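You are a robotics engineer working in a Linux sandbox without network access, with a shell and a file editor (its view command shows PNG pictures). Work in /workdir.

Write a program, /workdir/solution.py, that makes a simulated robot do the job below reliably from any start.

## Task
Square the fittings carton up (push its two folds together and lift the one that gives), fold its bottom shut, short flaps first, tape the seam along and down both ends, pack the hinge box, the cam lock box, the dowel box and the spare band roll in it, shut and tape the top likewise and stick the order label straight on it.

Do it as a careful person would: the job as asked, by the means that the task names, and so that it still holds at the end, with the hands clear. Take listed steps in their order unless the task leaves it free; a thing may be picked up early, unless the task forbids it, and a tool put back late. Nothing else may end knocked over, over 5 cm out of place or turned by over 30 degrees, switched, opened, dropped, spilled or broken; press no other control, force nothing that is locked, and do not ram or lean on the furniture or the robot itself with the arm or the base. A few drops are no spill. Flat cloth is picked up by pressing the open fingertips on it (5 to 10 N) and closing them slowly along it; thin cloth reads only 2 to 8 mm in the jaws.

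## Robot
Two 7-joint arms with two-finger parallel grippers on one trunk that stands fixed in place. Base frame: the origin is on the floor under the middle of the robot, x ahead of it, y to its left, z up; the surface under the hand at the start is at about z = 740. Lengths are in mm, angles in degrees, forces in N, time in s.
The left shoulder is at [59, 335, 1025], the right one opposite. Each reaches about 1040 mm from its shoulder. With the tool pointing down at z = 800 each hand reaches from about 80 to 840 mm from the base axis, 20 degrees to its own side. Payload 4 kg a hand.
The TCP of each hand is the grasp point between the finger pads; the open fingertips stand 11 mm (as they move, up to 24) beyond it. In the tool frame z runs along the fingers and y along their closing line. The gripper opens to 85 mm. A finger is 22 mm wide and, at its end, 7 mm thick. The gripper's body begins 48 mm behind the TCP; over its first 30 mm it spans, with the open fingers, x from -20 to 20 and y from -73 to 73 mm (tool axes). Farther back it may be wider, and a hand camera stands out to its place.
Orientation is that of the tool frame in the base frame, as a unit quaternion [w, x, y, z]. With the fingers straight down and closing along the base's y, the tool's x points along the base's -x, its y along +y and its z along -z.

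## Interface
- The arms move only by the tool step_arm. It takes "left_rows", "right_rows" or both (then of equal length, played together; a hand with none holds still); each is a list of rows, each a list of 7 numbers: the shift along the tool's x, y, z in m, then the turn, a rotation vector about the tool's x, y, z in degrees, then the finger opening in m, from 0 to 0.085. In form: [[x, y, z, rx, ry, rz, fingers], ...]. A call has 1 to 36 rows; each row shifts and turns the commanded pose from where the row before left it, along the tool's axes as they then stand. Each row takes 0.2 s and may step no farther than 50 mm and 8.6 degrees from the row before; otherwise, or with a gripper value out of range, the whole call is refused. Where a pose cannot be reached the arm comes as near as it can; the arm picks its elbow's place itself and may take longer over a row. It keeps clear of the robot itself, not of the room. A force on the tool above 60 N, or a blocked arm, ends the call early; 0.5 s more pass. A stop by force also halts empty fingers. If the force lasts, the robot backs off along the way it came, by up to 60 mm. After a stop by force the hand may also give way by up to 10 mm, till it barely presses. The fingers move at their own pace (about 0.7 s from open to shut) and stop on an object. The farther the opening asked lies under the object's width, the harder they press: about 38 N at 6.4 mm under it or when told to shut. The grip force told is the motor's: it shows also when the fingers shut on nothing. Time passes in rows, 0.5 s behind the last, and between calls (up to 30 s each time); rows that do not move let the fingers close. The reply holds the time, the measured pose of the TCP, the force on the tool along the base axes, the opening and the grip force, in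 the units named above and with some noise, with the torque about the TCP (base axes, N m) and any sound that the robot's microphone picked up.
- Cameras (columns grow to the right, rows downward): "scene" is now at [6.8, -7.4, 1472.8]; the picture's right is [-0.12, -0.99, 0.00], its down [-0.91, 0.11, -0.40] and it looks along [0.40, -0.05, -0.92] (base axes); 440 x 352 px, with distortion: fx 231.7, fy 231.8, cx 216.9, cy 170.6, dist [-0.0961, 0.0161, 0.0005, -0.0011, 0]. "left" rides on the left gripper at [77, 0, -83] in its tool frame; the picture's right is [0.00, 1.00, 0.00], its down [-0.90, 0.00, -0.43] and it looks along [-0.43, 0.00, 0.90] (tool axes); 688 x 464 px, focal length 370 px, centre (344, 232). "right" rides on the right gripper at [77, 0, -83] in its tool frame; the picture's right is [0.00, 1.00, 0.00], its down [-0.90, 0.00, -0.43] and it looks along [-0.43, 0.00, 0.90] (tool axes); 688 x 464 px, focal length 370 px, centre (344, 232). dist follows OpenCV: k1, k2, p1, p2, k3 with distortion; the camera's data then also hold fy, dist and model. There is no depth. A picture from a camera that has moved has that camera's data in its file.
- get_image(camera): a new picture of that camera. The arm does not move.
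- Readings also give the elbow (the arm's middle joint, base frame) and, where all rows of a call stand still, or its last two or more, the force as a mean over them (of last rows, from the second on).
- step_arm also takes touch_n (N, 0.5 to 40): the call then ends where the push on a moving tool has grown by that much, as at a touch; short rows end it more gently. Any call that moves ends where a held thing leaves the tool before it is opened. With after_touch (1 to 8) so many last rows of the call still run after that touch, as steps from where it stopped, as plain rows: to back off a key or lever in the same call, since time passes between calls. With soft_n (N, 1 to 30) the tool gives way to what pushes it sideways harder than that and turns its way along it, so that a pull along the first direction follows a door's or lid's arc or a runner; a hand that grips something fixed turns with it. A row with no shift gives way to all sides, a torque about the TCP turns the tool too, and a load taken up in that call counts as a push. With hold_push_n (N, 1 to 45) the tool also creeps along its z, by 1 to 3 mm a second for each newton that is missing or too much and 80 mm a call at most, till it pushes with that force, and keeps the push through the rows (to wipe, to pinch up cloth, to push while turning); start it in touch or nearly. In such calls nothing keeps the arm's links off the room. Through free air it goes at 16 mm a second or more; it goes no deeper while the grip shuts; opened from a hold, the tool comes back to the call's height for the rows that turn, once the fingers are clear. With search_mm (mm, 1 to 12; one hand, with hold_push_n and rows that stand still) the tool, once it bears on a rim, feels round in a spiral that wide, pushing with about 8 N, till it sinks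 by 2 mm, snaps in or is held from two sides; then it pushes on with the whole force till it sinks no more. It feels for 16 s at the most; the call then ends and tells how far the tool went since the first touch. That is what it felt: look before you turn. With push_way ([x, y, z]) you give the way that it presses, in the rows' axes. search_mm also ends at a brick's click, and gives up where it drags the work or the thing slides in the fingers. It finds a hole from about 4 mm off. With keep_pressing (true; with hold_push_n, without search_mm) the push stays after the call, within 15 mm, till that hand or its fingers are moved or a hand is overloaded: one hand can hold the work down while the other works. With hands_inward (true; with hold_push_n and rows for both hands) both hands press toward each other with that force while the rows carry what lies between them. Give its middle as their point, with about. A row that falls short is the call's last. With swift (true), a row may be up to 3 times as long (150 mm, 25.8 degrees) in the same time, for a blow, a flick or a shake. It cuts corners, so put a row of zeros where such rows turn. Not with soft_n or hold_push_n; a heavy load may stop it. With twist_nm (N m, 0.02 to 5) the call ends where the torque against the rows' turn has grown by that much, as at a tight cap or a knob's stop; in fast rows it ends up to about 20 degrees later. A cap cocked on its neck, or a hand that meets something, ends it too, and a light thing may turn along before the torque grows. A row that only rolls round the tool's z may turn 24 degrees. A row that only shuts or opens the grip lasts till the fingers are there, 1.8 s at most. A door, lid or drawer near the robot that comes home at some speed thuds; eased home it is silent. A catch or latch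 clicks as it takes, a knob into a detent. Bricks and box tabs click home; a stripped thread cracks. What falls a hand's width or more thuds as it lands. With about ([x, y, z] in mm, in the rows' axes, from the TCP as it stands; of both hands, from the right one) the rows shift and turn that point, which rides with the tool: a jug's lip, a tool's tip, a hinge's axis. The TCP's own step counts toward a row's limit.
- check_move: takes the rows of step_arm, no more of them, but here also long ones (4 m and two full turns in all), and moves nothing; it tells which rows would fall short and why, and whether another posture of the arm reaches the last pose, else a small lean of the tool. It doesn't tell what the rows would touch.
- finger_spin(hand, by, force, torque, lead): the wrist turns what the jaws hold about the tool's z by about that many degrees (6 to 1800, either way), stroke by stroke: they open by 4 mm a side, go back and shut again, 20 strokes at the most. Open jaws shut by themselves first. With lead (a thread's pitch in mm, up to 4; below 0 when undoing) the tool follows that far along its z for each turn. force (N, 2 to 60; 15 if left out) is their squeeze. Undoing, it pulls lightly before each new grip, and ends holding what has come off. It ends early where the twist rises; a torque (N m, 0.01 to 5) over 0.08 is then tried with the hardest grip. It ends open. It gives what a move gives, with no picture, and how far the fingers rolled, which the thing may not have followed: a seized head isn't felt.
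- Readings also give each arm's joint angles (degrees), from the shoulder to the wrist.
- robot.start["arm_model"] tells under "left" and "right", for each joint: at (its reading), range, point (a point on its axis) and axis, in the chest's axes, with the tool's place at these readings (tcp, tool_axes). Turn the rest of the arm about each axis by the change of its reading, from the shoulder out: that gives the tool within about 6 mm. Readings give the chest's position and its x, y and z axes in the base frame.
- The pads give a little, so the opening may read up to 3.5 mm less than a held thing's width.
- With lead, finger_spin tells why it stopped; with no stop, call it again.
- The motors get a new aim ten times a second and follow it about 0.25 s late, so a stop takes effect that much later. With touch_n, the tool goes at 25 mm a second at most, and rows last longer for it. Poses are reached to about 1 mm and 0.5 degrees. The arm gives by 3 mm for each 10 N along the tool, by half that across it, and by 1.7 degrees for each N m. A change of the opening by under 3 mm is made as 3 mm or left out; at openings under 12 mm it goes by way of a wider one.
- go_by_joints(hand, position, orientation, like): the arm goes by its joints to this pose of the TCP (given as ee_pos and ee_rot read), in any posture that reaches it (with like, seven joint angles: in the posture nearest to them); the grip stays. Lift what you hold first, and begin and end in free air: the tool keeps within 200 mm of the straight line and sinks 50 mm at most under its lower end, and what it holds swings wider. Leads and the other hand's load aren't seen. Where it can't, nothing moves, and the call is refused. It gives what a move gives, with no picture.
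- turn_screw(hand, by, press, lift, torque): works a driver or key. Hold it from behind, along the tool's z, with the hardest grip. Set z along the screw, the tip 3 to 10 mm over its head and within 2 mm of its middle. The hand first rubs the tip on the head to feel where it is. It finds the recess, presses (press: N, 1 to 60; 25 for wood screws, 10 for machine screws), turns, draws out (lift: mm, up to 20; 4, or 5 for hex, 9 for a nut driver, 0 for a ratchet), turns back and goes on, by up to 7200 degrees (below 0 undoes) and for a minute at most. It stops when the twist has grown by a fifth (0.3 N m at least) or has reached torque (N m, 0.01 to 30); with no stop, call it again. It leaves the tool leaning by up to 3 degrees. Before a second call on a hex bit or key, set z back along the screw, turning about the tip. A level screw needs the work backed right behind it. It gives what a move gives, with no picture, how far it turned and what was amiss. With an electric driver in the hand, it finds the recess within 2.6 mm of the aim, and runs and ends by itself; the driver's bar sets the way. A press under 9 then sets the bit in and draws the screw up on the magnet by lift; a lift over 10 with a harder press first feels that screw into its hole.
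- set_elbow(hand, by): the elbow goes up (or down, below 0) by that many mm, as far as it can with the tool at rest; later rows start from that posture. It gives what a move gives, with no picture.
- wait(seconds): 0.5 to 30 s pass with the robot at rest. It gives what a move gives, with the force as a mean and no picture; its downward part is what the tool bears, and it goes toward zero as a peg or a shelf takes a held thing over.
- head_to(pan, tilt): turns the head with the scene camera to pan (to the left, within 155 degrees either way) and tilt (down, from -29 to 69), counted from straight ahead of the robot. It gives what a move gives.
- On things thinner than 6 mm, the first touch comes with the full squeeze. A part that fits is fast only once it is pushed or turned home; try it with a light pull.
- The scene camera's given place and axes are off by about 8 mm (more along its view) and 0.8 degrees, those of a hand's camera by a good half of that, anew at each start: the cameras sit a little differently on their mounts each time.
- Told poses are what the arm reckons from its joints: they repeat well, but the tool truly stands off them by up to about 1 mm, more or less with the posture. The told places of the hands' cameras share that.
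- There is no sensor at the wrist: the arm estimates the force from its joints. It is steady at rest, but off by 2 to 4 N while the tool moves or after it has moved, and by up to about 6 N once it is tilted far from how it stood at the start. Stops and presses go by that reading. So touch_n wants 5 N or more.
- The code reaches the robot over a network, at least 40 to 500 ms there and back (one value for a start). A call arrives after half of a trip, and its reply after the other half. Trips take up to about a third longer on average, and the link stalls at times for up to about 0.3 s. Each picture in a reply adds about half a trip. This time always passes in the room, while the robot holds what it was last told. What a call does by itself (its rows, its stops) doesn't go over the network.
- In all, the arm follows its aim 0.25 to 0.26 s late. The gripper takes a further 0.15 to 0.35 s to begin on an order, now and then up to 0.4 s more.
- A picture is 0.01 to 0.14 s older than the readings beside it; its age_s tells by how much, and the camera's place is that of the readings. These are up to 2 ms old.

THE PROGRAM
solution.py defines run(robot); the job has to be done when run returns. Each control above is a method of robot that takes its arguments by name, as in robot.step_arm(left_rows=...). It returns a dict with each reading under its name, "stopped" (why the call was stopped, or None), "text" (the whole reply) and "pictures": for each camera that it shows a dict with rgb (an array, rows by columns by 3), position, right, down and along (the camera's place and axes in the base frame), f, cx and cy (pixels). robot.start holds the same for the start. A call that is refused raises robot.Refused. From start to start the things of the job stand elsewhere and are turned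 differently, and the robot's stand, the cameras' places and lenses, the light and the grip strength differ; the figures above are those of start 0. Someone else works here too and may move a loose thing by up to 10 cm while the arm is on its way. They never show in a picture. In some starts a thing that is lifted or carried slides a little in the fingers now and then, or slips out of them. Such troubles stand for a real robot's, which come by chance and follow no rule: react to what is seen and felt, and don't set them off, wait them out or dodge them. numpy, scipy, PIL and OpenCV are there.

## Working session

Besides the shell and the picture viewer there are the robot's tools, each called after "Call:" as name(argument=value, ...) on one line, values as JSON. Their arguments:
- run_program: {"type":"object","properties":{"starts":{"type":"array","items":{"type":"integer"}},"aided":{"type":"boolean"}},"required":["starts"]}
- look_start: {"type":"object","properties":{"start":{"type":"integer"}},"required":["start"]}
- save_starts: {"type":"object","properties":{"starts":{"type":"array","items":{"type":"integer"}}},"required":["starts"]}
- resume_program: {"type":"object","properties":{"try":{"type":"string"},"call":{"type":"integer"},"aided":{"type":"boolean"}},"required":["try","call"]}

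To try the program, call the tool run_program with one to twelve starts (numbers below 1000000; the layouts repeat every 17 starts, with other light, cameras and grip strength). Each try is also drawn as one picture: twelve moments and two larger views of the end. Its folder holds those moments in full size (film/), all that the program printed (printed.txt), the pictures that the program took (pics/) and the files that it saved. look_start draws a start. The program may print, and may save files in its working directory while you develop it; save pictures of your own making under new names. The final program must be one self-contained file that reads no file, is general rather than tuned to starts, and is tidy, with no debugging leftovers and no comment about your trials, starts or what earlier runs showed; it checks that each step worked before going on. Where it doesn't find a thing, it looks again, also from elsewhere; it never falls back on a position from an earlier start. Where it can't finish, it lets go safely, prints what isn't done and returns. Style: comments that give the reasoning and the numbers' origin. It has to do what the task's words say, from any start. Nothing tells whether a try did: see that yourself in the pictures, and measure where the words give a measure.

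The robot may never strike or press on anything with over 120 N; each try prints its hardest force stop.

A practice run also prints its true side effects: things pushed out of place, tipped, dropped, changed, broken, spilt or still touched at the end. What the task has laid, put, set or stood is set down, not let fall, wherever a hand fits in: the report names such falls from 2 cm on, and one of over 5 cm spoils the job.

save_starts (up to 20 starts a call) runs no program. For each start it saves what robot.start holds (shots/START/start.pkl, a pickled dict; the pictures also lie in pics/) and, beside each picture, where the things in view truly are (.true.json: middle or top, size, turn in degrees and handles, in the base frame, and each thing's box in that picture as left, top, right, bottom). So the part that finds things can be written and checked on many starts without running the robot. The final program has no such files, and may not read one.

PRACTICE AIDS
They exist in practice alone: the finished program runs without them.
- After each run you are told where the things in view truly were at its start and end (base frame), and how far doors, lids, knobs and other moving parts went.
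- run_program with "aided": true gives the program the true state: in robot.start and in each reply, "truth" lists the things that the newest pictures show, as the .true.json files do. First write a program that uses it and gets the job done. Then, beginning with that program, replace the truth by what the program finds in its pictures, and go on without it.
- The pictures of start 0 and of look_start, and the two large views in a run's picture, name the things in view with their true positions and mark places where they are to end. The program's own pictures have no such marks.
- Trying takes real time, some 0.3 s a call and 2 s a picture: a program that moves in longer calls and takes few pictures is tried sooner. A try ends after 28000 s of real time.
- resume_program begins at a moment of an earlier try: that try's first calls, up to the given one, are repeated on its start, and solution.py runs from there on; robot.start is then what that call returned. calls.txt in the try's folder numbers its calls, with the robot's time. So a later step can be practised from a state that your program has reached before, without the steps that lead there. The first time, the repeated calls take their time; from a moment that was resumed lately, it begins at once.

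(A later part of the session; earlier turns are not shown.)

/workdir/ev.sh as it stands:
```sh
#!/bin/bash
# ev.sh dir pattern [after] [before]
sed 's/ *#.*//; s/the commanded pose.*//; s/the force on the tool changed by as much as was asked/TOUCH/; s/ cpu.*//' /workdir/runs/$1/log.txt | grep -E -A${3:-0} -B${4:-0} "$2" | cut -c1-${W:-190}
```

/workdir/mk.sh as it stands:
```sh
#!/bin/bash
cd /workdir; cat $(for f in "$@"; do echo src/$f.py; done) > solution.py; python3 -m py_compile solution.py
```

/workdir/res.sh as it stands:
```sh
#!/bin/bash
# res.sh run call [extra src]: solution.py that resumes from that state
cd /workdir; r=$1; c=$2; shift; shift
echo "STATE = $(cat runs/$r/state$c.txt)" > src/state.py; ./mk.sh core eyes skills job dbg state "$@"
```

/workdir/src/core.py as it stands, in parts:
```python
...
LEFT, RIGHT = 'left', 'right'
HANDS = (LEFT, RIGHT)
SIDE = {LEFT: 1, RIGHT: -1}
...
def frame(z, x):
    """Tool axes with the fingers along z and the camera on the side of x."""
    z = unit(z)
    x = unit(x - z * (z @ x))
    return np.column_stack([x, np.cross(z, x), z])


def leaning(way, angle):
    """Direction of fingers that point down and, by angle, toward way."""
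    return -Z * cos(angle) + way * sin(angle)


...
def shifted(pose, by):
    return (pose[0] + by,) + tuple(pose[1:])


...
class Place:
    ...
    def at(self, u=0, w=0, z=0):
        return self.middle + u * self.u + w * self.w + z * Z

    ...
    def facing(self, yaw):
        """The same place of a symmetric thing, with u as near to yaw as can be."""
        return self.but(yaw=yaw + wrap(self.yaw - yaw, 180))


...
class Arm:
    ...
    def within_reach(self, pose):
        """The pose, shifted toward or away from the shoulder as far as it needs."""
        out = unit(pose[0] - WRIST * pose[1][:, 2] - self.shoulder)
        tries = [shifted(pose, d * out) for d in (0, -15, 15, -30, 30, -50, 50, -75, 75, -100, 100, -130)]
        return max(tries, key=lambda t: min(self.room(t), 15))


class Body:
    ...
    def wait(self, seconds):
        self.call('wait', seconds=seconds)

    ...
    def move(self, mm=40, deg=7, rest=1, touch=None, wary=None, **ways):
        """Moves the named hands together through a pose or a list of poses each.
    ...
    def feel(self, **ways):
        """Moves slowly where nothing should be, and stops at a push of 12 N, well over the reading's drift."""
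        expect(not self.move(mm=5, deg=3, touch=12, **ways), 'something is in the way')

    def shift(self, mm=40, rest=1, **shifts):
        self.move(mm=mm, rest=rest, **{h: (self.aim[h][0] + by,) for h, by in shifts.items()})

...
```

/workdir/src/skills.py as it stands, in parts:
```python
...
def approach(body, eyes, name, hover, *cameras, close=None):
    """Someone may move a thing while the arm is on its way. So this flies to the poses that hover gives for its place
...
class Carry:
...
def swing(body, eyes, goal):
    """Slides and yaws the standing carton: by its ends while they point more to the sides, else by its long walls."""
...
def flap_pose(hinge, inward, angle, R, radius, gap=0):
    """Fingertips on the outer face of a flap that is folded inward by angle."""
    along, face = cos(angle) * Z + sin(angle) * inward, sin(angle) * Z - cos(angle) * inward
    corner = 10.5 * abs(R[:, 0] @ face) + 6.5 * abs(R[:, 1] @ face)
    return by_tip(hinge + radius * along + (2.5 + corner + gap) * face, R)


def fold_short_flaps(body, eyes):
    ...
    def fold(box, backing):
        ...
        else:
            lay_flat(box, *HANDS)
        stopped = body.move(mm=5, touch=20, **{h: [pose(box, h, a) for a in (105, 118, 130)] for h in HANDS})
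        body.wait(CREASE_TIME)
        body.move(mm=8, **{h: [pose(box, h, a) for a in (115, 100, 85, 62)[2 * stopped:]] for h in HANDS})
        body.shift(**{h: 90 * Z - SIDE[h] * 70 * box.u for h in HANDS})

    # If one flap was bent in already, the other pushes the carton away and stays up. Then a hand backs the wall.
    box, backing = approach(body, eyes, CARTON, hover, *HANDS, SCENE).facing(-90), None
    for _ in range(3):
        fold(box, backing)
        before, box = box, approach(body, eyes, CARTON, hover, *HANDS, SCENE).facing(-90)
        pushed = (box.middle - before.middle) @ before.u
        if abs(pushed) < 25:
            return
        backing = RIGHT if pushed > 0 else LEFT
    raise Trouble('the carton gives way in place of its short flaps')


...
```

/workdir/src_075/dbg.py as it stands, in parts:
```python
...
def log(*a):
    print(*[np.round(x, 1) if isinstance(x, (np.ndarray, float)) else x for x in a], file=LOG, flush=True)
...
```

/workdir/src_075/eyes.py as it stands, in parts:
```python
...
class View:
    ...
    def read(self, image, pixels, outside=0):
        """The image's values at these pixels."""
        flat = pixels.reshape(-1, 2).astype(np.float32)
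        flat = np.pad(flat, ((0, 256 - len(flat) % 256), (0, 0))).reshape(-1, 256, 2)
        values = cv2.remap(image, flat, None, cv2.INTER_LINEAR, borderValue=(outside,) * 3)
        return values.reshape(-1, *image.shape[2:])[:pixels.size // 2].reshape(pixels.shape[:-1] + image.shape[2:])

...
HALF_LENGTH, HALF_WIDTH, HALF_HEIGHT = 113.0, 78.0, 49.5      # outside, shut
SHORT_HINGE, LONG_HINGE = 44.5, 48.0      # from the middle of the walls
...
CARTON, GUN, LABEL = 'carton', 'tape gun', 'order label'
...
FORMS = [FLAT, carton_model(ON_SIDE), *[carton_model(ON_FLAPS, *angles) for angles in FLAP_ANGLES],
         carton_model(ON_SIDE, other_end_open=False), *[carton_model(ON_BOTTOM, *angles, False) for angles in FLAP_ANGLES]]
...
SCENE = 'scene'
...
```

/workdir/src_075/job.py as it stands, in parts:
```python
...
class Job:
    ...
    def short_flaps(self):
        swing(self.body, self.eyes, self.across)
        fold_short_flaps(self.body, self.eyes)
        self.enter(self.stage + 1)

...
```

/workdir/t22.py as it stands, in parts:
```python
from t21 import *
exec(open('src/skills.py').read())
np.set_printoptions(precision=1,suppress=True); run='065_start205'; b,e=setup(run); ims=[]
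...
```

```bash
cd /workdir && cat > src/e12.py <<'EOF'
_fsf = fold_short_flaps
_BENT = []
def fold_short_flaps(body, eyes):
    def pose(box, hand, angle, gap=0):
        inward = SIDE[hand] * box.facing(-90).u
        hinge = box.at(z=SHORT_HINGE) - (HALF_LENGTH - 1.5) * inward
        return flap_pose(hinge, inward, angle, frame(leaning(inward, 15), -inward), 55, gap)
    def hover(box):
        return {h: [body.arm[h].within_reach(shifted(pose(box, h, 0, 35), 100 * Z)), pose(box, h, 130)] for h in HANDS}
    form = FORMS.index(eyes.model[CARTON])
    if form not in _BENT:
        _BENT.append(form)
        hand, backing = (LEFT, RIGHT) if form == 2 else (RIGHT, LEFT)
        log('PREBEND', hand)
        box = approach(body, eyes, CARTON, hover, *HANDS, SCENE).facing(-90)
        body.feel(**{h: pose(box, h, 0, 18) for h in HANDS})
        body.feel(**{backing: [shifted(pose(box, backing, 0, gap), -70 * Z) for gap in (18, 1)]})
        body.move(mm=8, **{hand: [pose(box, hand, a) for a in range(0, 121, 15)]})
        body.wait(3)
        body.move(mm=8, **{hand: [pose(box, hand, a) for a in (100, 85, 62)]})
        body.move(**{backing: pose(box, backing, 0, 18)})
        body.shift(**{h: 90 * Z - SIDE[h] * 70 * box.u for h in HANDS})
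        log('PREBENT')
    _fsf(body, eyes)
EOF
./res.sh 076_start264 66 e12; sed -n 60,70p runs/076_start264/calls.txt | cut -c1-150
```

```text
60 158.9 s step_arm
61 159.3 s get_image
62 162.1 s step_arm
63 163.8 s step_arm
64 171.0 s step_arm
65 172.9 s step_arm
66 175.4 s step_arm
67 178.4 s step_arm
68 178.9 s get_image
69 179.6 s get_image
70 180.2 s get_image
```

Call:
resume_program(try="076_start264", call=66, aided=true)

```text
start 264: the program ran to its end; ended at 1037 s after 269 calls; force stops 0; side effects: none; picture: runs/079_start264/film.png
truly, at the start (base frame, mm): fittings carton middle [685.0, 230.0, 742.0], turned -94.0 degrees; hinge box middle [732.0, 509.0, 757.0], turned 8.0 degrees; fittings carton inside top [643.0, 233.0, 818.0], turned -94.0 degrees; cam lock box middle [624.0, 459.0, 755.0], turned -88.0 degrees; dowel box middle [540.0, 439.0, 756.0], turned -41.0 degrees; spare band roll middle [541.0, 608.0, 751.0], turned -155.0 degrees; order label middle [733.0, -338.0, 815.0], turned -76.0 degrees; fittings carton right bottom flap middle [591.0, 51.0, 744.0], turned to -0.0 degrees (shut 90.0, open 0.0); fittings carton back bottom flap middle [589.0, 86.0, 751.0], turned to 0.0 degrees (shut 90.0, open 0.0)
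truly, at the end (base frame, mm): fittings carton middle [532.0, 371.0, 892.0], turned -107.0 degrees; hinge box middle [732.0, 509.0, 757.0], turned 8.0 degrees; cam lock box middle [624.0, 459.0, 755.0], turned -88.0 degrees; dowel box middle [540.0, 440.0, 756.0], turned -41.0 degrees; spare band roll middle [541.0, 608.0, 751.0], turned -155.0 degrees; order label middle [733.0, -338.0, 815.0], turned -76.0 degrees; fittings carton front bottom flap middle [541.0, 360.0, 977.0], turned to 1.4 degrees (shut 90.0, open 0.0); fittings carton left bottom flap middle [632.0, 413.0, 947.0], turned to 67.4 degrees (shut 90.0, open 0.0); fittings carton right bottom flap middle [583.0, 242.0, 953.0], turned to 17.4 degrees (shut 90.0, open 0.0); fittings carton left wall middle [638.0, 454.0, 892.0], turned to 88.2 degrees (shut 90.0, open 0.0); fittings carton back bottom flap middle [685.0, 313.0, 957.0], turned to -0.0 degrees (shut 90.0, open 0.0); fittings carton front top flap middle [524.0, 382.0, 806.0], turned to -0.2 degrees (shut 90.0, open 0.0); fittings carton right wall middle [572.0, 241.0, 872.0], turned to 88.2 degrees (shut 90.0, open 0.0); fittings carton back wall middle [677.0, 323.0, 872.0], turned to 91.8 degrees (shut 90.0, open 0.0); fittings carton left top flap middle [630.0, 463.0, 811.0], turned to 1.3 degrees (shut 90.0, open 0.0); fittings carton right top flap middle [564.0, 251.0, 790.0], turned to -0.0 degrees (shut 90.0, open 0.0)
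truly, parts that move: fittings carton right bottom flap turns from 90 (shut) to 0 (open) degrees: -0 at the start, -0 to 38.3 on the way, 17.4 at the end; fittings carton back bottom flap turns from 90 (shut) to 0 (open) degrees: 0 at the start, 0 to 0 on the way, -0 at the end; fittings carton left bottom flap turns from 90 (shut) to 0 (open) degrees: 0 at the start, 0 to 117.1 on the way, 67.4 at the end; fittings carton front bottom flap turns from 90 (shut) to 0 (open) degrees: 0 at the start, 0 to 1.4 on the way, 1.4 at the end; fittings carton left wall turns from 90 (shut) to 0 (open) degrees: 2 at the start, 2 to 135 on the way, 88.2 at the end; fittings carton left top flap turns from 90 (shut) to 0 (open) degrees: 0 at the start, 0 to 1.3 on the way, 1.3 at the end; fittings carton back wall turns from 90 (shut) to 0 (open) degrees: 178 at the start, 45 to 178 on the way, 91.8 at the end; fittings carton back top flap turns from 90 (shut) to 0 (open) degrees: 0 at the start, 0 to 1.3 on the way, 1.2 at the end
Trying to fold the short bottom flaps: the right hand did not get where it was sent.
Trying to fold the short bottom flaps: the carton is not as expected.
Trying to fold the short bottom flaps: the carton is not as expected.
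Trying to fold the short bottom flaps: the carton is not as expected.
Trying to fold the short bottom flaps: the carton is not as expected.
Trying to fold the short bottom flaps: the carton is not as expected.
Trying to fold the short bottom flaps: the carton is not as expected.
Trying to fold the short bottom flaps: the carton is not as expected.
Trying to fold the short bottom flaps: the carton is not as expected.
Not done: fold the short bottom flaps; fold the long bottom flaps; tape the bottom; turn it over; stand it upright; pack it and fold the short top flaps; fold the long top flaps; tape the top; stick the label on; the dowel box was dropped and not found again; the cam lock box was dropped and not found again.
```

```bash
cd /workdir && ./ev.sh 079_start264 "PREBEND" 45
```

```text
PREBEND left
67 fold_short_flaps:2647  l[619 346 1086] e[1 1 0] F[-1 -2 -2] g0/28 r[618 15 1086] e[0 0 -0] F[-1 1 2] g0/31 | 542,180,864 y-89 t90 W 89 . 91 B 0 0 0 0 T 0 . 0 0
  see carton 0.9 l+r+s sh [88] [617 180 864] y-89.5 form 2 [1 -2 0 -1 1] moved [-1 -0] 0 err [-2 -1] -0.5
71 fold_short_flaps:2648  l[617 328 986] e[1 0 0] F[1 -2 -2] g0/28 r[618 30 985] e[-0 -1 -0] F[-1 0 0] g0/33 | 542,180,864 y-89 t90 W 89 89 91 B 0 0 0 0 T 0 0 . .
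72 fold_short_flaps:2649  r[618 48 916] e[-0 -1 -0] F[-2 -2 4] g0/32 | 542,180,864 y-89 t90 W 89 89 91 B 0 0 0 0 T . 0 0 .
73 fold_short_flaps:2650  l[618 242 914] e[1 -2 3] F[0 -0 4] g0/30 | 543,178,864 y-90 t90 W 88 88 91 B 116 0 0 0 T 0 0 . .
74 fold_short_flaps:2651  | 543,179,864 y-90 t90 W 88 88 91 B 117 0 0 0 T 0 0 . .
75 fold_short_flaps:2652  l[618 250 962] e[1 -1 1] F[-0 -1 -2] g0/28 | 542,182,864 y-89 t90 W 88 88 91 B 67 0 0 0 T 0 0 . .
76 fold_short_flaps:2653  r[618 31 986] e[-1 -1 0] F[-0 -1 2] g0/32 | 542,182,864 y-89 t90 W 88 88 91 B 67 0 0 0 T 0 0 . .
77 fold_short_flaps:2654  l[617 321 1052] e[0 -0 1] F[1 -1 -0] g0/28 r[619 -40 1076] e[0 -2 0] F[-2 1 -0] g0/32 | 542,182,864 y-89 t90 W 88 88 91 B 67 0 0 0 T 0 0 . .
PREBENT
78 fold_short_flaps:1386  l[617 345 1086] e[1 -0 0] F[2 -2 -1] g0/28 r[618 14 1086] e[-1 -1 -0] F[1 -0 1] g0/32 | 542,182,864 y-89 t90 W 88 88 91 B 67 0 0 0 T 0 0 . .
  see carton 0.9 l+r+s sh [89] [618 181 864] y-89.8 form 2 [1 -2 1 -1 1] moved [0 1] -0 err [-1 -2] -0.8
82 fold:1372  l[617 328 986] e[-0 -1 1] F[-1 0 -1] g0/28 r[618 33 986] e[0 -0 1] F[-2 -2 2] g0/32 | 542,182,864 y-89 t90 W 88 88 91 B 67 0 0 0 T 0 0 . .
83 lay_flat:1369  l[617 243 936] e[-1 -1 0] F[0 -1 0] g0/29 r[618 119 936] e[0 0 0] F[-1 -1 2] g0/32 | 542,251,864 y-89 t90 W 88 88 91 B 67 1 0 0 T . 0 0 .
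84 fold:1380  l[617 249 904] e[-0 -0 0] F[1 -1 -2] g0/29 r[618 113 904] e[0 -0 0] F[-1 1 2] g0/32 | 543,251,864 y-89 t90 W 88 88 91 B 67 1 0 0 T . 0 0 .
85 fold:1381  | 543,251,864 y-89 t90 W 88 88 91 B 67 1 0 0 T . 0 0 .
86 fold:1382  l[617 252 962] e[-0 -0 1] F[-0 -2 -2] g0/28 r[618 110 962] e[0 0 1] F[-2 -0 1] g0/32 | 543,251,864 y-89 t90 W 88 88 91 B 67 1 0 0 T . 0 0 .
87 fold:1383  l[617 322 1052] e[-0 -1 1] F[1 -2 0] g0/28 r[618 40 1052] e[0 -0 1] F[1 -1 3] g0/32 | 543,251,864 y-89 t90 W 88 88 91 B 67 1 0 0 T 0 0 . .
88 fold_short_flaps:1389  l[617 346 1086] e[-0 -0 1] F[0 -2 -2] g0/28 r[619 16 1087] e[1 -1 2] F[-1 1 -1] g0/32 | 543,251,864 y-89 t90 W 88 88 91 B 67 1 0 0 T 0 0 . .
  see carton 0.9 l+r+s sh [19 35 85 28 27] [619 250 864] y-89.3 form 2 [2 -1 1 -1 0] moved [1 69] 1 err [-1 -2] -0.3
92 fold_short_flaps:1389  l[616 416 1085] e[-0 1 -1] F[0 -1 -0] g0/29 r[583 62 1062] e[-1 -0 -0] F[-1 0 3] g0/32 | 543,251,864 y-89 t90 W 88 88 91 B 67 1 0 0 T 0 0 . .
  see carton 0.9 l+r+s sh [90] [619 250 864] y-89.4 form 2 [1 -0 0 -1 0] moved [-0 0] -0 err [-1 -2] -0.4
96 fold:1372  l[617 397 986] e[-0 -1 -0] F[0 -1 0] g0/28 r[620 103 985] e[0 1 -1] F[-1 -2 2] g0/32 | 543,251,864 y-89 t90 W 88 88 91 B 67 1 0 0 T 0 0 . .
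97 fold:1374  l[617 380 916] e[-0 -1 -0] F[0 -0 -2] g0/29 | 543,251,864 y-89 t90 W 88 88 91 B 67 1 0 0 T 0 . 0 .
98 lay_flat:1369  r[618 158 977] e[-1 -30 41] F[1 -4 4] g0/30 | 542,255,865 y-90 t90 W 88 88 91 B 67 37 0 0 T 0 0 . .
!! Trying to fold the short bottom flaps: the right hand did not get where it was sent.
99 let_go:2412  r[618 159 976] e[-0 1 -1] F[-1 -5 5] g12/0 | 545,253,865 y-88 t90 W 87 87 92 B 67 38 0 0 T 0 0 . .
100 let_go:2417  r[615 152 1001] e[50 42 -58] F[-1 -2 2] g12/0 | 544,249,872 y-88 t90 W 87 87 92 B 67 25 0 0 T 0 . 0 .
101 let_go:2412  l[617 380 916] e[0 -3 0] F[0 1 -1] g12/0 | 542,247,871 y-87 t90 W 87 87 92 B 67 25 0 0 T 0 0 . .
102 let_go:2417  l[617 389 1094] e[0 -4 1] F[-2 -1 -2] g12/0 | 528,310,879 y-87 t90 W 88 88 91 B 67 17 0 0 T . 0 . 1
103 let_go:2418  l[500 409 1080] e[-0 -3 0] F[1 -2 -1] g12/0 | 528,310,879 y-87 t90 W 88 88 91 B 67 17 0 0 T . 0 . 1
104 by_joints:389 J l[500 412 1080] e[-0 -0 -0] F[0 -3 -2] g12/0 | 528,310,879 y-87 t90 W 88 88 91 B 67 17 0 0 T . 0 . 1
105 let_go:2421  r[502 -309 1078] e[2 -1 -2] F[1 -0 1] g12/0 | 528,310,879 y-87 t90 W 88 88 91 B 67 17 0 0 T 0 . 0 .
106 by_joints:389 J r[500 -308 1080] e[0 0 0] F[-1 -0 1] g12/0 | 528,310,879 y-87 t90 W 88 88 91 B 67 17 0 0 T 0 . 0 .
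107 vantages:1085  l[631 458 1083] e[0 0 0] F[1 -2 -2] g85/0 r[630 -250 1083] e[0 0 -0] F[0 -0 0] g85/0 | 528,310,879 y-87 t90 W 88 . 91 B 67 17 0 0 T 0 . . 1
  see carton 0.5 l+r+s sh [30 39 54 43 50 37 37 41 38 27] [607 324 864] y-85.5 form 2 [-5 0 0 4 0] moved [-12 74] 4 
  see tape g 0.8 l+r+s sh [80] [622 -163 740] y-8.4   moved [-0 -0] 0 err [0 0] 0.6
  see hinge  1.0 l+r+s sh [100] [731 510 740] y-171.6   moved [-0 -0] 0 err [-1 1] 0.4
  see cam lo 0.6 l+r+s sh [60 40 48 6 40 14 12 14 27 37 0 0 0 0 0] [622 460 740] y-88.8   moved [-0 -0] -0 err [-2 1] -0.8
  see dowel  0.0 l+r+s sh [47 8 47 37 28 31 16 29 0 27 0 2 0 0 0] [538 440 740] y-41.1   moved [0 0] 0 err [-2 1] -0.1
  see spare  0.0 l+r+s sh [37 37 43 40 13 40 37 0 0] [540 609 740] y-28.0   moved [0 0] 0 err [-1 1] -53.0
  see order  0.9 l+r+s sh [90] [731 -339 815] y-346.0   moved [-0 -0] 0 err [-2 -1] -0.0
111 vantages:1085  l[599 258 1083] e[-2 1 0] F[1 -2 -2] g85/0 r[600 -50 1083] e[0 -0 -0] F[-2 0 2] g85/0 | 528,310,879 y-87 t90 W 88 88 91 B 67 17 0 0 T . 0 0 1
  see carton 0.5 l+r+s sh [34 26 51 27 46 39 18 18 53 40] [609 319 864] y-89.1 form 2 [-1 0 0 -0 -7] moved [2 -5] -4 err [4 11] -2.1
  see dowel  0.0 l+r+s sh [3 0 3 3 10 3 10 3 0 10 3 0 0 3 0] [538 440 740] y-41.1   moved [0 0] 0 err [-2 1] -0.1
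```

View /workdir/runs/079_start264/film.png

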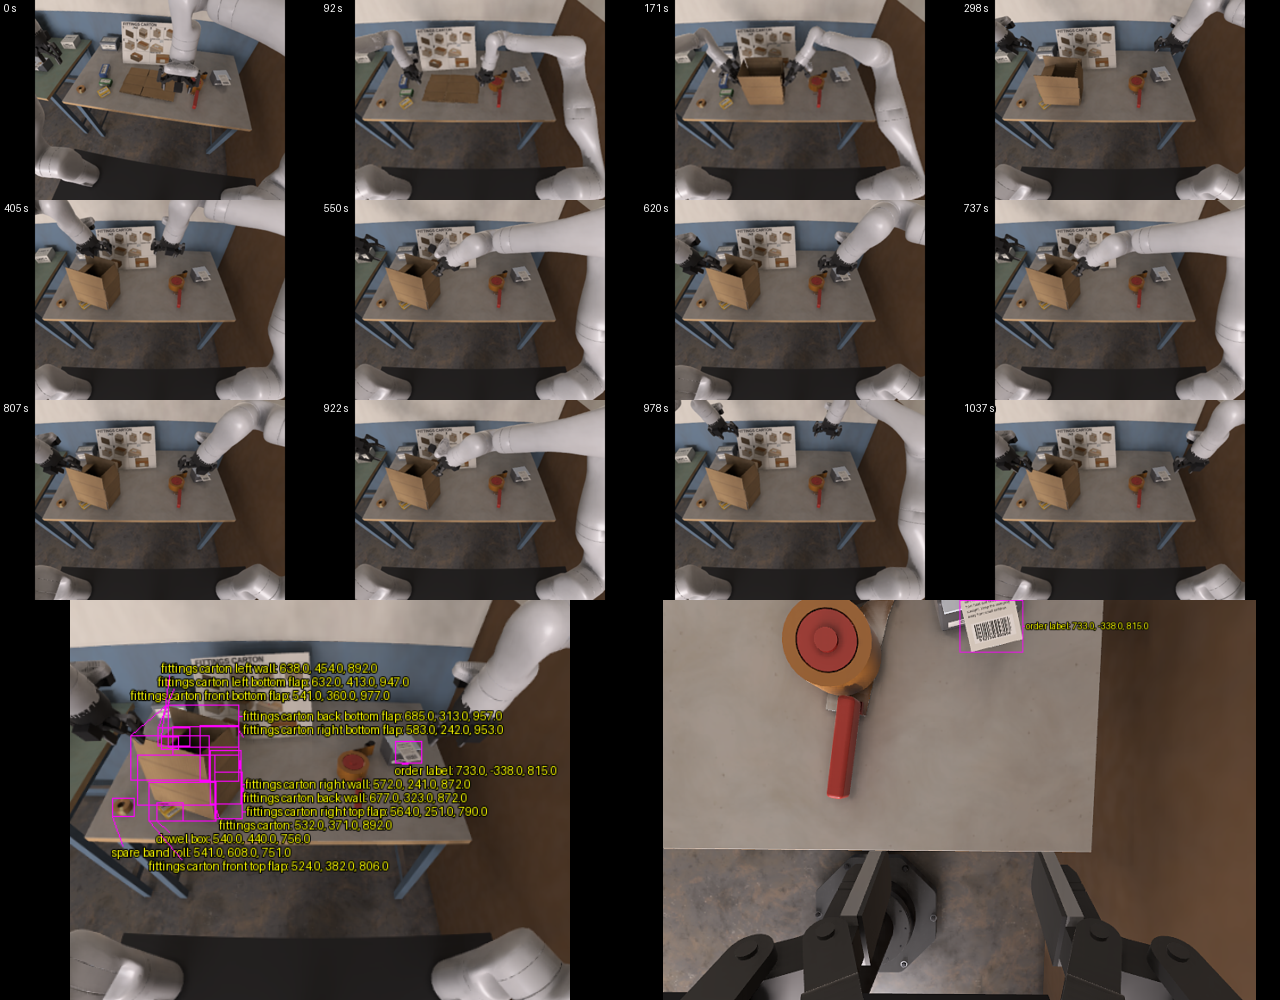

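```bash
cd /workdir && python3 - <<'EOF'
import re
p='src/skills.py'; s=open(p).read()
old=s[s.index("    box, backing = approach(body, eyes, CARTON, hover, *HANDS, SCENE).facing(-90), None"):s.index("        if abs(pushed) < 25:")]
new='''    backing = None
    for _ in range(3):
        swing(body, eyes, spot)
        box = approach(body, eyes, CARTON, hover, *HANDS, SCENE).facing(-90)
        fold(box, backing)
        pushed = (approach(body, eyes, CARTON, hover, *HANDS, SCENE).middle - box.middle) @ box.u
'''
s=s.replace(old,new)
s=s.replace('''def fold_short_flaps(body, eyes):
    """Folds both at once, as one alone would push the carton away. Creased to 130 degrees,
    just short of the goods, they come to rest near 78."""''','''def fold_short_flaps(body, eyes, spot):
    """Folds both at once with the carton at spot, as one alone would push it away. Creased to 130 degrees,
    just short of the goods, they come to rest near 78."""''')
open(p,'w').write(s)
p='src/job.py'; s=open(p).read()
s=s.replace('''        swing(self.body, self.eyes, self.across)
        fold_short_flaps(self.body, self.eyes)
''','''        fold_short_flaps(self.body, self.eyes, self.across)
''')
open(p,'w').write(s)
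p='src/e12.py'; s=open(p).read()
s=s.replace('def fold_short_flaps(body, eyes):','def fold_short_flaps(body, eyes, spot):').replace('_fsf(body, eyes)','_fsf(body, eyes, spot)').replace("        log('PREBEND', hand)","        log('PREBEND', hand); swing(body, eyes, spot)")
open(p,'w').write(s)
EOF
./res.sh 076_start264 66 e12; sed -n 294,335p src/skills.py
```

```text
def fold_short_flaps(body, eyes, spot):
    """Folds both at once with the carton at spot, as one alone would push it away. Creased to 130 degrees,
    just short of the goods, they come to rest near 78."""
    def pose(box, hand, angle, gap=0):
        inward = SIDE[hand] * box.facing(-90).u
        hinge = box.at(z=SHORT_HINGE) - (HALF_LENGTH - 1.5) * inward
        return flap_pose(hinge, inward, angle, frame(leaning(inward, 15), -inward), 55, gap)

    def hover(box):
        return {h: [body.arm[h].within_reach(shifted(pose(box, h, 0, 35), 100 * Z)), pose(box, h, 130)] for h in HANDS}

    def lay_flat(box, *hands):
        body.move(mm=8, **{h: [pose(box, h, a) for a in range(0, 91, 15)] for h in hands})

    def fold(box, backing):
        body.feel(**{h: pose(box, h, 0, 18) for h in HANDS})
        if backing:
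            body.feel(**{backing: [shifted(pose(box, backing, 0, gap), -70 * Z) for gap in (18, 1)]})
            lay_flat(box, *set(HANDS) - {backing})
            body.move(**{backing: pose(box, backing, 0, 18)})
            lay_flat(box, backing)
        else:
            lay_flat(box, *HANDS)
        stopped = body.move(mm=5, touch=20, **{h: [pose(box, h, a) for a in (105, 118, 130)] for h in HANDS})
        body.wait(CREASE_TIME)
        body.move(mm=8, **{h: [pose(box, h, a) for a in (115, 100, 85, 62)[2 * stopped:]] for h in HANDS})
        body.shift(**{h: 90 * Z - SIDE[h] * 70 * box.u for h in HANDS})

    # If one flap was bent in already, the other pushes the carton away and stays up. Then a hand backs the wall.
    backing = None
    for _ in range(3):
        swing(body, eyes, spot)
        box = approach(body, eyes, CARTON, hover, *HANDS, SCENE).facing(-90)
        fold(box, backing)
        pushed = (approach(body, eyes, CARTON, hover, *HANDS, SCENE).middle - box.middle) @ box.u
        if abs(pushed) < 25:
            return
        backing = RIGHT if pushed > 0 else LEFT
    raise Trouble('the carton gives way in place of its short flaps')


def fold_long_flaps(body, eyes):
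```

Call:
resume_program(try="076_start264", call=66, aided=true)

```text
start 264: the program ran to its end; ended at 1843 s after 617 calls; force stops 0; side effects: none; picture: runs/080_start264/film.png
truly, at the start (base frame, mm): fittings carton middle [685.0, 230.0, 742.0], turned -94.0 degrees; hinge box middle [732.0, 509.0, 757.0], turned 8.0 degrees; fittings carton inside top [643.0, 233.0, 818.0], turned -94.0 degrees; cam lock box middle [624.0, 459.0, 755.0], turned -88.0 degrees; dowel box middle [540.0, 439.0, 756.0], turned -41.0 degrees; spare band roll middle [541.0, 608.0, 751.0], turned -155.0 degrees; order label middle [733.0, -338.0, 815.0], turned -76.0 degrees; fittings carton right bottom flap middle [591.0, 51.0, 744.0], turned to -0.0 degrees (shut 90.0, open 0.0); fittings carton back bottom flap middle [589.0, 86.0, 751.0], turned to 0.0 degrees (shut 90.0, open 0.0)
truly, at the end (base frame, mm): fittings carton middle [637.0, 233.0, 790.0], turned -15.0 degrees; order label middle [631.0, 201.0, 840.0], turned -106.0 degrees; fittings carton left top flap middle [546.0, 178.0, 834.0], turned to 90.0 degrees (shut 90.0, open 0.0); fittings carton front top flap middle [627.0, 196.0, 838.0], turned to 90.3 degrees (shut 90.0, open 0.0); fittings carton left wall middle [509.0, 187.0, 790.0], turned to 89.8 degrees (shut 90.0, open 0.0); fittings carton back top flap middle [607.0, 121.0, 838.0], turned to 90.2 degrees (shut 90.0, open 0.0); red tape gun middle [661.0, -139.0, 769.0], turned -15.0 degrees; order label dispenser middle [782.0, -326.0, 777.0], turned -76.0 degrees; fittings carton back wall middle [598.0, 84.0, 790.0], turned to 90.2 degrees (shut 90.0, open 0.0)
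truly, parts that move: fittings carton right bottom flap turns from 90 (shut) to 0 (open) degrees: -0 at the start, -0 to 126.7 on the way, 89.7 at the end; fittings carton back bottom flap turns from 90 (shut) to 0 (open) degrees: 0 at the start, 0 to 90.3 on the way, 90 at the end; fittings carton left bottom flap turns from 90 (shut) to 0 (open) degrees: -0 at the start, -0 to 126.6 on the way, 89.7 at the end; fittings carton right wall turns from 90 (shut) to 0 (open) degrees: 89 at the start, 87.8 to 90.8 on the way, 89.8 at the end; fittings carton left wall turns from 90 (shut) to 0 (open) degrees: 89 at the start, 87.8 to 90.8 on the way, 89.8 at the end; fittings carton front bottom flap turns from 90 (shut) to 0 (open) degrees: 0.1 at the start, 0.1 to 90.6 on the way, 90 at the end; fittings carton back wall turns from 90 (shut) to 0 (open) degrees: 91 at the start, 89.2 to 92.2 on the way, 90.2 at the end; fittings carton right top flap turns from 90 (shut) to 0 (open) degrees: -0 at the start, -0 to 125.5 on the way, 90 at the end
Trying to tape the bottom: the tape gun slipped out of the fingers.
Trying to tape the top: the tape gun slipped out of the fingers.
The carton is packed, taped and labelled.
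```

```bash
cd /workdir; ./ev.sh 080_start264 "PREBEN|fold:|lay_flat|!!" | sed 's/ e\[[^]]*\]//g; s/ g[0-9/]*//g' | cut -c1-170
```

```text
PREBEND left
--
PREBENT
--
82 fold:1372  l[617 329 986] F[0 1 -0] r[618 34 985] F[-0 -1 2] | 543,183,864 y-89 t90 W 88 88 91 B 66 0 0 0 T 0 0 . .
83 lay_flat:1369  l[617 244 936] F[0 -1 -0] r[618 120 934] F[-1 -1 2] | 543,252,864 y-89 t90 W 87 87 92 B 66 1 0 0 T . 0 0 .
84 fold:1380  l[618 250 904] F[0 -0 -2] r[618 114 903] F[-1 0 0] | 543,252,864 y-89 t90 W 87 87 92 B 66 1 0 0 T . 0 0 .
85 fold:1381  | 543,252,864 y-89 t90 W 87 87 92 B 66 1 0 0 T . 0 0 .
86 fold:1382  l[618 253 962] F[-0 -2 -2] r[618 110 960] F[-2 -0 0] | 543,252,864 y-89 t90 W 87 87 92 B 66 1 0 0 T . 0 0 .
87 fold:1383  l[617 322 1051] F[1 -3 0] r[618 41 1050] F[0 -2 3] | 543,252,864 y-89 t90 W 87 87 92 B 66 1 0 0 T 0 0 . .
--
112 fold:1372  l[616 327 985] F[-1 -0 -1] r[620 32 987] F[-0 1 1] | 543,180,864 y-89 t90 W 88 88 91 B 66 1 0 0 T 0 0 . .
113 fold:1374  l[616 310 916] F[0 -2 -3] | 543,180,864 y-89 t90 W 88 88 91 B 66 1 0 0 T 0 . 0 .
114 lay_flat:1369  r[620 117 940] F[2 -4 5] | 543,183,864 y-89 t90 W 88 88 91 B 66 83 0 0 T 0 0 . .
115 fold:1376  l[615 328 984] F[0 -1 -1] | 541,183,864 y-89 t90 W 88 88 91 B 66 84 0 0 T . 0 . 0
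116 lay_flat:1369  l[617 241 936] F[-0 1 0] | 541,183,864 y-89 t90 W 88 88 91 B 90 84 0 0 T 0 0 . .
117 fold:1380  l[617 247 904] F[0 -3 2] r[618 115 908] F[-2 -0 5] | 541,183,864 y-89 t90 W 88 88 91 B 126 126 0 0 T 0 0 . .
118 fold:1381  | 541,183,864 y-89 t90 W 88 88 91 B 126 126 0 0 T 0 0 . .
119 fold:1382  l[617 251 960] F[-0 -2 -1] r[619 110 962] F[-3 -1 2] | 541,183,864 y-89 t90 W 88 88 91 B 76 76 0 0 T 0 0 . .
120 fold:1383  l[616 321 1050] F[0 0 0] r[620 38 1052] F[-3 -0 2] | 541,183,864 y-89 t90 W 88 88 91 B 76 76 0 0 T 0 0 . .
--
!! Trying to tape the bottom: the tapeun slipped out of the fingers.
--
PREBEND right
--
PREBENT
--
476 fold:1372  l[627 330 912] F[1 -2 1] r[622 32 912] F[-2 1 3] | 702,181,790 y-90 t90 W 89 89 90 B 89 89 . 90 T 0 68 0 0
477 lay_flat:1369  l[626 244 862] F[2 1 0] r[622 118 860] F[-3 1 3] | 707,118,790 y-87 t90 W 89 89 90 B 89 . . 90 T 1 68 0 0
478 fold:1380  l[626 249 830] F[-1 0 -1] r[622 112 829] F[-2 1 1] | 707,118,790 y-87 t90 W 89 . 90 B 89 89 . 90 T 1 68 0 0
479 fold:1381  | 707,118,790 y-87 t90 W 89 . 90 B 89 89 . 90 T 1 68 0 0
480 fold:1382  l[626 252 888] F[1 -1 -0] r[623 109 886] F[-2 1 2] | 707,118,790 y-87 t90 W 89 89 90 B 89 . . 90 T 1 68 0 0
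481 fold:1383  l[627 322 977] F[-1 -2 -1] r[622 40 977] F[-3 -0 3] | 707,118,790 y-87 t90 W 89 89 90 B . 89 . 90 T 1 68 0 0
--
506 fold:1372  l[620 328 910] F[1 -2 -0] r[618 32 912] F[-2 1 2] | 697,180,790 y-90 t90 W 89 89 90 B 89 89 . 90 T 1 68 0 0
507 fold:1374  r[618 48 842] F[-2 -1 2] | 697,180,790 y-90 t90 W 89 89 90 B 89 89 . 90 T 1 68 0 0
508 lay_flat:1369  l[620 243 863] F[2 1 5] | 697,177,790 y-90 t90 W 89 89 90 B 89 89 . 90 T 87 68 0 0
509 fold:1376  r[618 31 913] F[-4 1 1] | 697,177,790 y-90 t90 W 89 89 90 B 89 89 . 90 T 88 68 0 0
510 lay_flat:1369  r[618 117 862] F[-3 0 4] | 697,177,790 y-90 t90 W 89 89 90 B 89 89 . 90 T 89 89 0 0
511 fold:1380  l[620 246 831] F[-0 -3 4] r[618 111 832] F[-4 1 7] | 697,177,790 y-90 t90 W 89 89 90 B 89 89 . 90 T 130 125 0 0
512 fold:1381  | 697,177,790 y-90 t90 W 89 89 90 B 89 89 . 90 T 130 125 0 0
513 fold:1382  l[619 252 885] F[1 -0 1] r[619 108 888] F[-3 1 0] | 697,177,790 y-90 t90 W 89 89 90 B 89 89 . 90 T 78 75 0 0
514 fold:1383  l[621 321 975] F[0 -2 -1] r[618 38 978] F[-5 -0 2] | 697,177,790 y-90 t90 W 89 89 90 B 89 89 . 90 T 78 75 0 0
--
!! Trying to tape the top: the tapeun slipped out of the fingers.
--
!! The carton is packed, taped and labelled.
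```

```bash
cd /workdir && ./mk.sh core eyes skills job && wc -l solution.py && awk 'length>132' solution.py | wc -l && grep -nE "open\(|truth|pickle|import os|log\(|TODO|start [0-9]|run [0-9]" solution.py | head; python3 -m pyflakes solution.py 2>&1 | head; cp solution.py solution_081.bak; rm -rf src_081; cp -r src src_081
```

```text
2475 solution.py
0
python3.13: No module named pyflakes
```

Call:
run_program(starts=[272,273,274,275,276,277,278,279,280,281,282,283])

```text
start 272: the program ran to its end; ended at 1468 s after 617 calls; force stops 0; side effects: none; picture: runs/081_start272/film.png
truly, at the start (base frame, mm): fittings carton middle [473.0, 12.0, 742.0], turned -90.0 degrees; hinge box middle [522.0, 175.0, 757.0], turned -174.0 degrees; fittings carton inside top [431.0, 11.0, 818.0], turned -90.0 degrees; cam lock box middle [489.0, 298.0, 755.0], turned -155.0 degrees; dowel box middle [366.0, 214.0, 756.0], turned -96.0 degrees; spare band roll middle [653.0, 152.0, 751.0], turned -107.0 degrees; order label middle [491.0, -499.0, 815.0], turned -77.0 degrees; fittings carton back top flap middle [561.0, -137.0, 751.0], turned to 0.0 degrees (shut 90.0, open 0.0); fittings carton back wall middle [474.0, -138.0, 751.0], turned to 178.0 degrees (shut 90.0, open 0.0); fittings carton left wall middle [473.0, 47.0, 748.0], turned to 2.0 degrees (shut 90.0, open 0.0); fittings carton left top flap middle [556.0, 47.0, 748.0], turned to 0.0 degrees (shut 90.0, open 0.0); red tape gun middle [502.0, -309.0, 769.0], turned 0.0 degrees; fittings carton left bottom flap middle [391.0, 46.0, 748.0], turned to 0.0 degrees (shut 90.0, open 0.0); fittings carton back bottom flap middle [388.0, -139.0, 751.0], turned to 0.0 degrees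 (shut 90.0, open 0.0); fittings carton front top flap middle [560.0, 12.0, 742.0], turned to 0.0 degrees (shut 90.0, open 0.0); fittings carton front bottom flap middle [387.0, 11.0, 742.0], turned to 0.0 degrees (shut 90.0, open 0.0)
truly, at the end (base frame, mm): fittings carton middle [537.0, 235.0, 790.0], turned -15.0 degrees; order label middle [531.0, 202.0, 840.0], turned -106.0 degrees; fittings carton front top flap middle [527.0, 198.0, 838.0], turned to 90.3 degrees (shut 90.0, open 0.0); fittings carton left top flap middle [446.0, 180.0, 834.0], turned to 90.0 degrees (shut 90.0, open 0.0); fittings carton back top flap middle [508.0, 123.0, 838.0], turned to 90.2 degrees (shut 90.0, open 0.0); order label dispenser middle [541.0, -488.0, 777.0], turned -77.0 degrees; fittings carton left wall middle [409.0, 190.0, 790.0], turned to 89.3 degrees (shut 90.0, open 0.0); red tape gun middle [505.0, -307.0, 769.0], turned 1.0 degrees; fittings carton back wall middle [498.0, 86.0, 790.0], turned to 90.7 degrees (shut 90.0, open 0.0)
truly, parts that move: fittings carton back top flap turns from 90 (shut) to 0 (open) degrees: 0 at the start, -0.9 to 90.6 on the way, 90.2 at the end; fittings carton back wall turns from 90 (shut) to 0 (open) degrees: 178 at the start, 45 to 178 on the way, 90.7 at the end; fittings carton left wall turns from 90 (shut) to 0 (open) degrees: 2 at the start, 2 to 135 on the way, 89.3 at the end; fittings carton left top flap turns from 90 (shut) to 0 (open) degrees: 0 at the start, 0 to 126.4 on the way, 90 at the end; fittings carton left bottom flap turns from 90 (shut) to 0 (open) degrees: 0 at the start, 0 to 133.9 on the way, 89.7 at the end; fittings carton back bottom flap turns from 90 (shut) to 0 (open) degrees: 0 at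 the start, 0 to 90.3 on the way, 90 at the end; fittings carton front top flap turns from 90 (shut) to 0 (open) degrees: 0 at the start, -1.2 to 90.3 on the way, 90.3 at the end; fittings carton front bottom flap turns from 90 (shut) to 0 (open) degrees: 0 at the start, 0 to 90.6 on the way, 90 at the end
Trying to square the carton up: the dowel box slipped out of the fingers.
Trying to square the carton up: the hinge box slipped out of the fingers.
The carton is packed, taped and labelled.

start 273: the program ran to its end; ended at 1259 s after 553 calls; force stops 0; side effects: none; picture: runs/081_start273/film.png
truly, at the start (base frame, mm): fittings carton middle [520.0, 139.0, 742.0], turned -33.0 degrees; hinge box middle [747.0, 512.0, 757.0], turned 147.0 degrees; fittings carton inside top [497.0, 104.0, 818.0], turned -33.0 degrees; cam lock box middle [571.0, 311.0, 755.0], turned 144.0 degrees; dowel box middle [562.0, 412.0, 756.0], turned -104.0 degrees; spare band roll middle [612.0, 570.0, 751.0], turned 129.0 degrees; order label middle [489.0, -318.0, 815.0], turned -114.0 degrees; fittings carton left bottom flap middle [446.0, 89.0, 748.0], turned to 0.0 degrees (shut 90.0, open 0.0); fittings carton front bottom flap middle [473.0, 67.0, 742.0], turned to 0.0 degrees (shut 90.0, open 0.0); fittings carton left wall middle [490.0, 158.0, 748.0], turned to 2.0 degrees (shut 90.0, open 0.0); red tape gun middle [557.0, -135.0, 769.0], turned 7.0 degrees; fittings carton back bottom flap middle [599.0, -15.0, 751.0], turned to 0.0 degrees (shut 90.0, open 0.0); fittings carton left top flap middle [535.0, 227.0, 748.0], turned to 0.0 degrees (shut 90.0, open 0.0); fittings carton back wall middle [646.0, 58.0, 751.0], turned to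 178.0 degrees (shut 90.0, open 0.0); fittings carton front top flap middle [567.0, 212.0, 742.0], turned to 0.0 degrees (shut 90.0, open 0.0); fittings carton back top flap middle [693.0, 130.0, 751.0], turned to 0.0 degrees (shut 90.0, open 0.0)
truly, at the end (base frame, mm): fittings carton middle [621.0, 255.0, 790.0], turned -15.0 degrees; order label middle [615.0, 221.0, 840.0], turned -104.0 degrees; order label dispenser middle [535.0, -339.0, 777.0], turned -114.0 degrees; fittings carton left top flap middle [531.0, 200.0, 834.0], turned to 90.0 degrees (shut 90.0, open 0.0); fittings carton front top flap middle [611.0, 218.0, 838.0], turned to 90.3 degrees (shut 90.0, open 0.0); fittings carton left wall middle [494.0, 209.0, 790.0], turned to 89.1 degrees (shut 90.0, open 0.0); fittings carton back top flap middle [594.0, 142.0, 838.0], turned to 90.2 degrees (shut 90.0, open 0.0); red tape gun middle [558.0, -134.0, 769.0], turned 8.0 degrees; fittings carton back wall middle [584.0, 106.0, 790.0], turned to 90.9 degrees (shut 90.0, open 0.0)
truly, parts that move: fittings carton left bottom flap turns from 90 (shut) to 0 (open) degrees: 0 at the start, 0 to 126.9 on the way, 89.7 at the end; fittings carton front bottom flap turns from 90 (shut) to 0 (open) degrees: 0 at the start, 0 to 90.6 on the way, 90 at the end; fittings carton left wall turns from 90 (shut) to 0 (open) degrees: 2 at the start, 2 to 135 on the way, 89.1 at the end; fittings carton back bottom flap turns from 90 (shut) to 0 (open) degrees: 0 at the start, -0.1 to 90.3 on the way, 90 at the end; fittings carton left top flap turns from 90 (shut) to 0 (open) degrees: 0 at the start, 0 to 127.8 on the way, 90 at the end; fittings carton back wall turns from 90 (shut) to 0 (open)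 degrees: 178 at the start, 45 to 178 on the way, 90.9 at the end; fittings carton front top flap turns from 90 (shut) to 0 (open) degrees: 0 at the start, -0.6 to 90.3 on the way, 90.3 at the end; fittings carton back top flap turns from 90 (shut) to 0 (open) degrees: 0 at the start, -0.1 to 90.6 on the way, 90.2 at the end
The carton is packed, taped and labelled.

start 274: the program ran to its end; ended at 1460 s after 550 calls; force stops 0; side effects: none; picture: runs/081_start274/film.png
truly, at the start (base frame, mm): fittings carton middle [661.0, 174.0, 742.0], turned -95.0 degrees; hinge box middle [649.0, 375.0, 757.0], turned -96.0 degrees; fittings carton inside top [619.0, 178.0, 818.0], turned -95.0 degrees; cam lock box middle [791.0, 460.0, 755.0], turned 112.0 degrees; dowel box middle [611.0, 512.0, 756.0], turned -57.0 degrees; spare band roll middle [550.0, 367.0, 751.0], turned 25.0 degrees; order label middle [584.0, -328.0, 815.0], turned -91.0 degrees; fittings carton back bottom flap middle [563.0, 32.0, 751.0], turned to 0.0 degrees (shut 90.0, open 0.0); fittings carton right bottom flap middle [564.0, -3.0, 744.0], turned to -0.0 degrees (shut 90.0, open 0.0); fittings carton back wall middle [649.0, 25.0, 751.0], turned to 178.0 degrees (shut 90.0, open 0.0); fittings carton front bottom flap middle [575.0, 182.0, 742.0], turned to 0.0 degrees (shut 90.0, open 0.0); fittings carton left bottom flap middle [582.0, 216.0, 748.0], turned to 0.0 degrees (shut 90.0, open 0.0); red tape gun middle [650.0, -158.0, 769.0], turned -7.0 degrees; fittings carton left wall middle [664.0, 209.0, 748.0], turned to 2.0 degrees (shut 90.0, open 0.0); fittings carton back top flap middle [735.0, 18.0, 751.0], turned to 0.0 degrees (shut 90.0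, open 0.0)
truly, at the end (base frame, mm): fittings carton middle [636.0, 233.0, 790.0], turned -15.0 degrees; order label middle [631.0, 202.0, 840.0], turned -105.0 degrees; fittings carton left top flap middle [546.0, 178.0, 834.0], turned to 90.0 degrees (shut 90.0, open 0.0); fittings carton front top flap middle [626.0, 196.0, 838.0], turned to 90.3 degrees (shut 90.0, open 0.0); order label dispenser middle [634.0, -329.0, 777.0], turned -91.0 degrees; fittings carton left wall middle [509.0, 187.0, 790.0], turned to 89.3 degrees (shut 90.0, open 0.0); fittings carton back top flap middle [608.0, 121.0, 838.0], turned to 90.2 degrees (shut 90.0, open 0.0); red tape gun middle [651.0, -159.0, 769.0], turned -7.0 degrees; fittings carton back wall middle [598.0, 84.0, 790.0], turned to 90.7 degrees (shut 90.0, open 0.0)
truly, parts that move: fittings carton back bottom flap turns from 90 (shut) to 0 (open) degrees: 0 at the start, 0 to 90.3 on the way, 90 at the end; fittings carton right bottom flap turns from 90 (shut) to 0 (open) degrees: -0 at the start, -0 to 126.9 on the way, 89.7 at the end; fittings carton back wall turns from 90 (shut) to 0 (open) degrees: 178 at the start, 45 to 178 on the way, 90.7 at the end; fittings carton front bottom flap turns from 90 (shut) to 0 (open) degrees: 0 at the start, 0 to 90.6 on the way, 90 at the end; fittings carton left bottom flap turns from 90 (shut) to 0 (open) degrees: 0 at the start, 0 to 127.5 on the way, 89.7 at the end; fittings carton left wall turns from 90 (shut) to 0 (open) degrees: 2 at the start, 2 to 135 on the way, 89.3 at the end; fittings carton back top flap turns from 90 (shut) to 0 (open) degrees: 0 at the start, -0.7 to 90.6 on the way, 90.2 at the end; fittings carton left top flap turns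 from 90 (shut) to 0 (open) degrees: 0 at the start, 0 to 127.1 on the way, 90 at the end
Trying to pack it and fold the short top flaps: the cam lock box slipped out of the fingers.
The carton is packed, taped and labelled.

start 275: the program ran to its end; ended at 1626 s after 685 calls; force stops 0; side effects: none; picture: runs/081_start275/film.png
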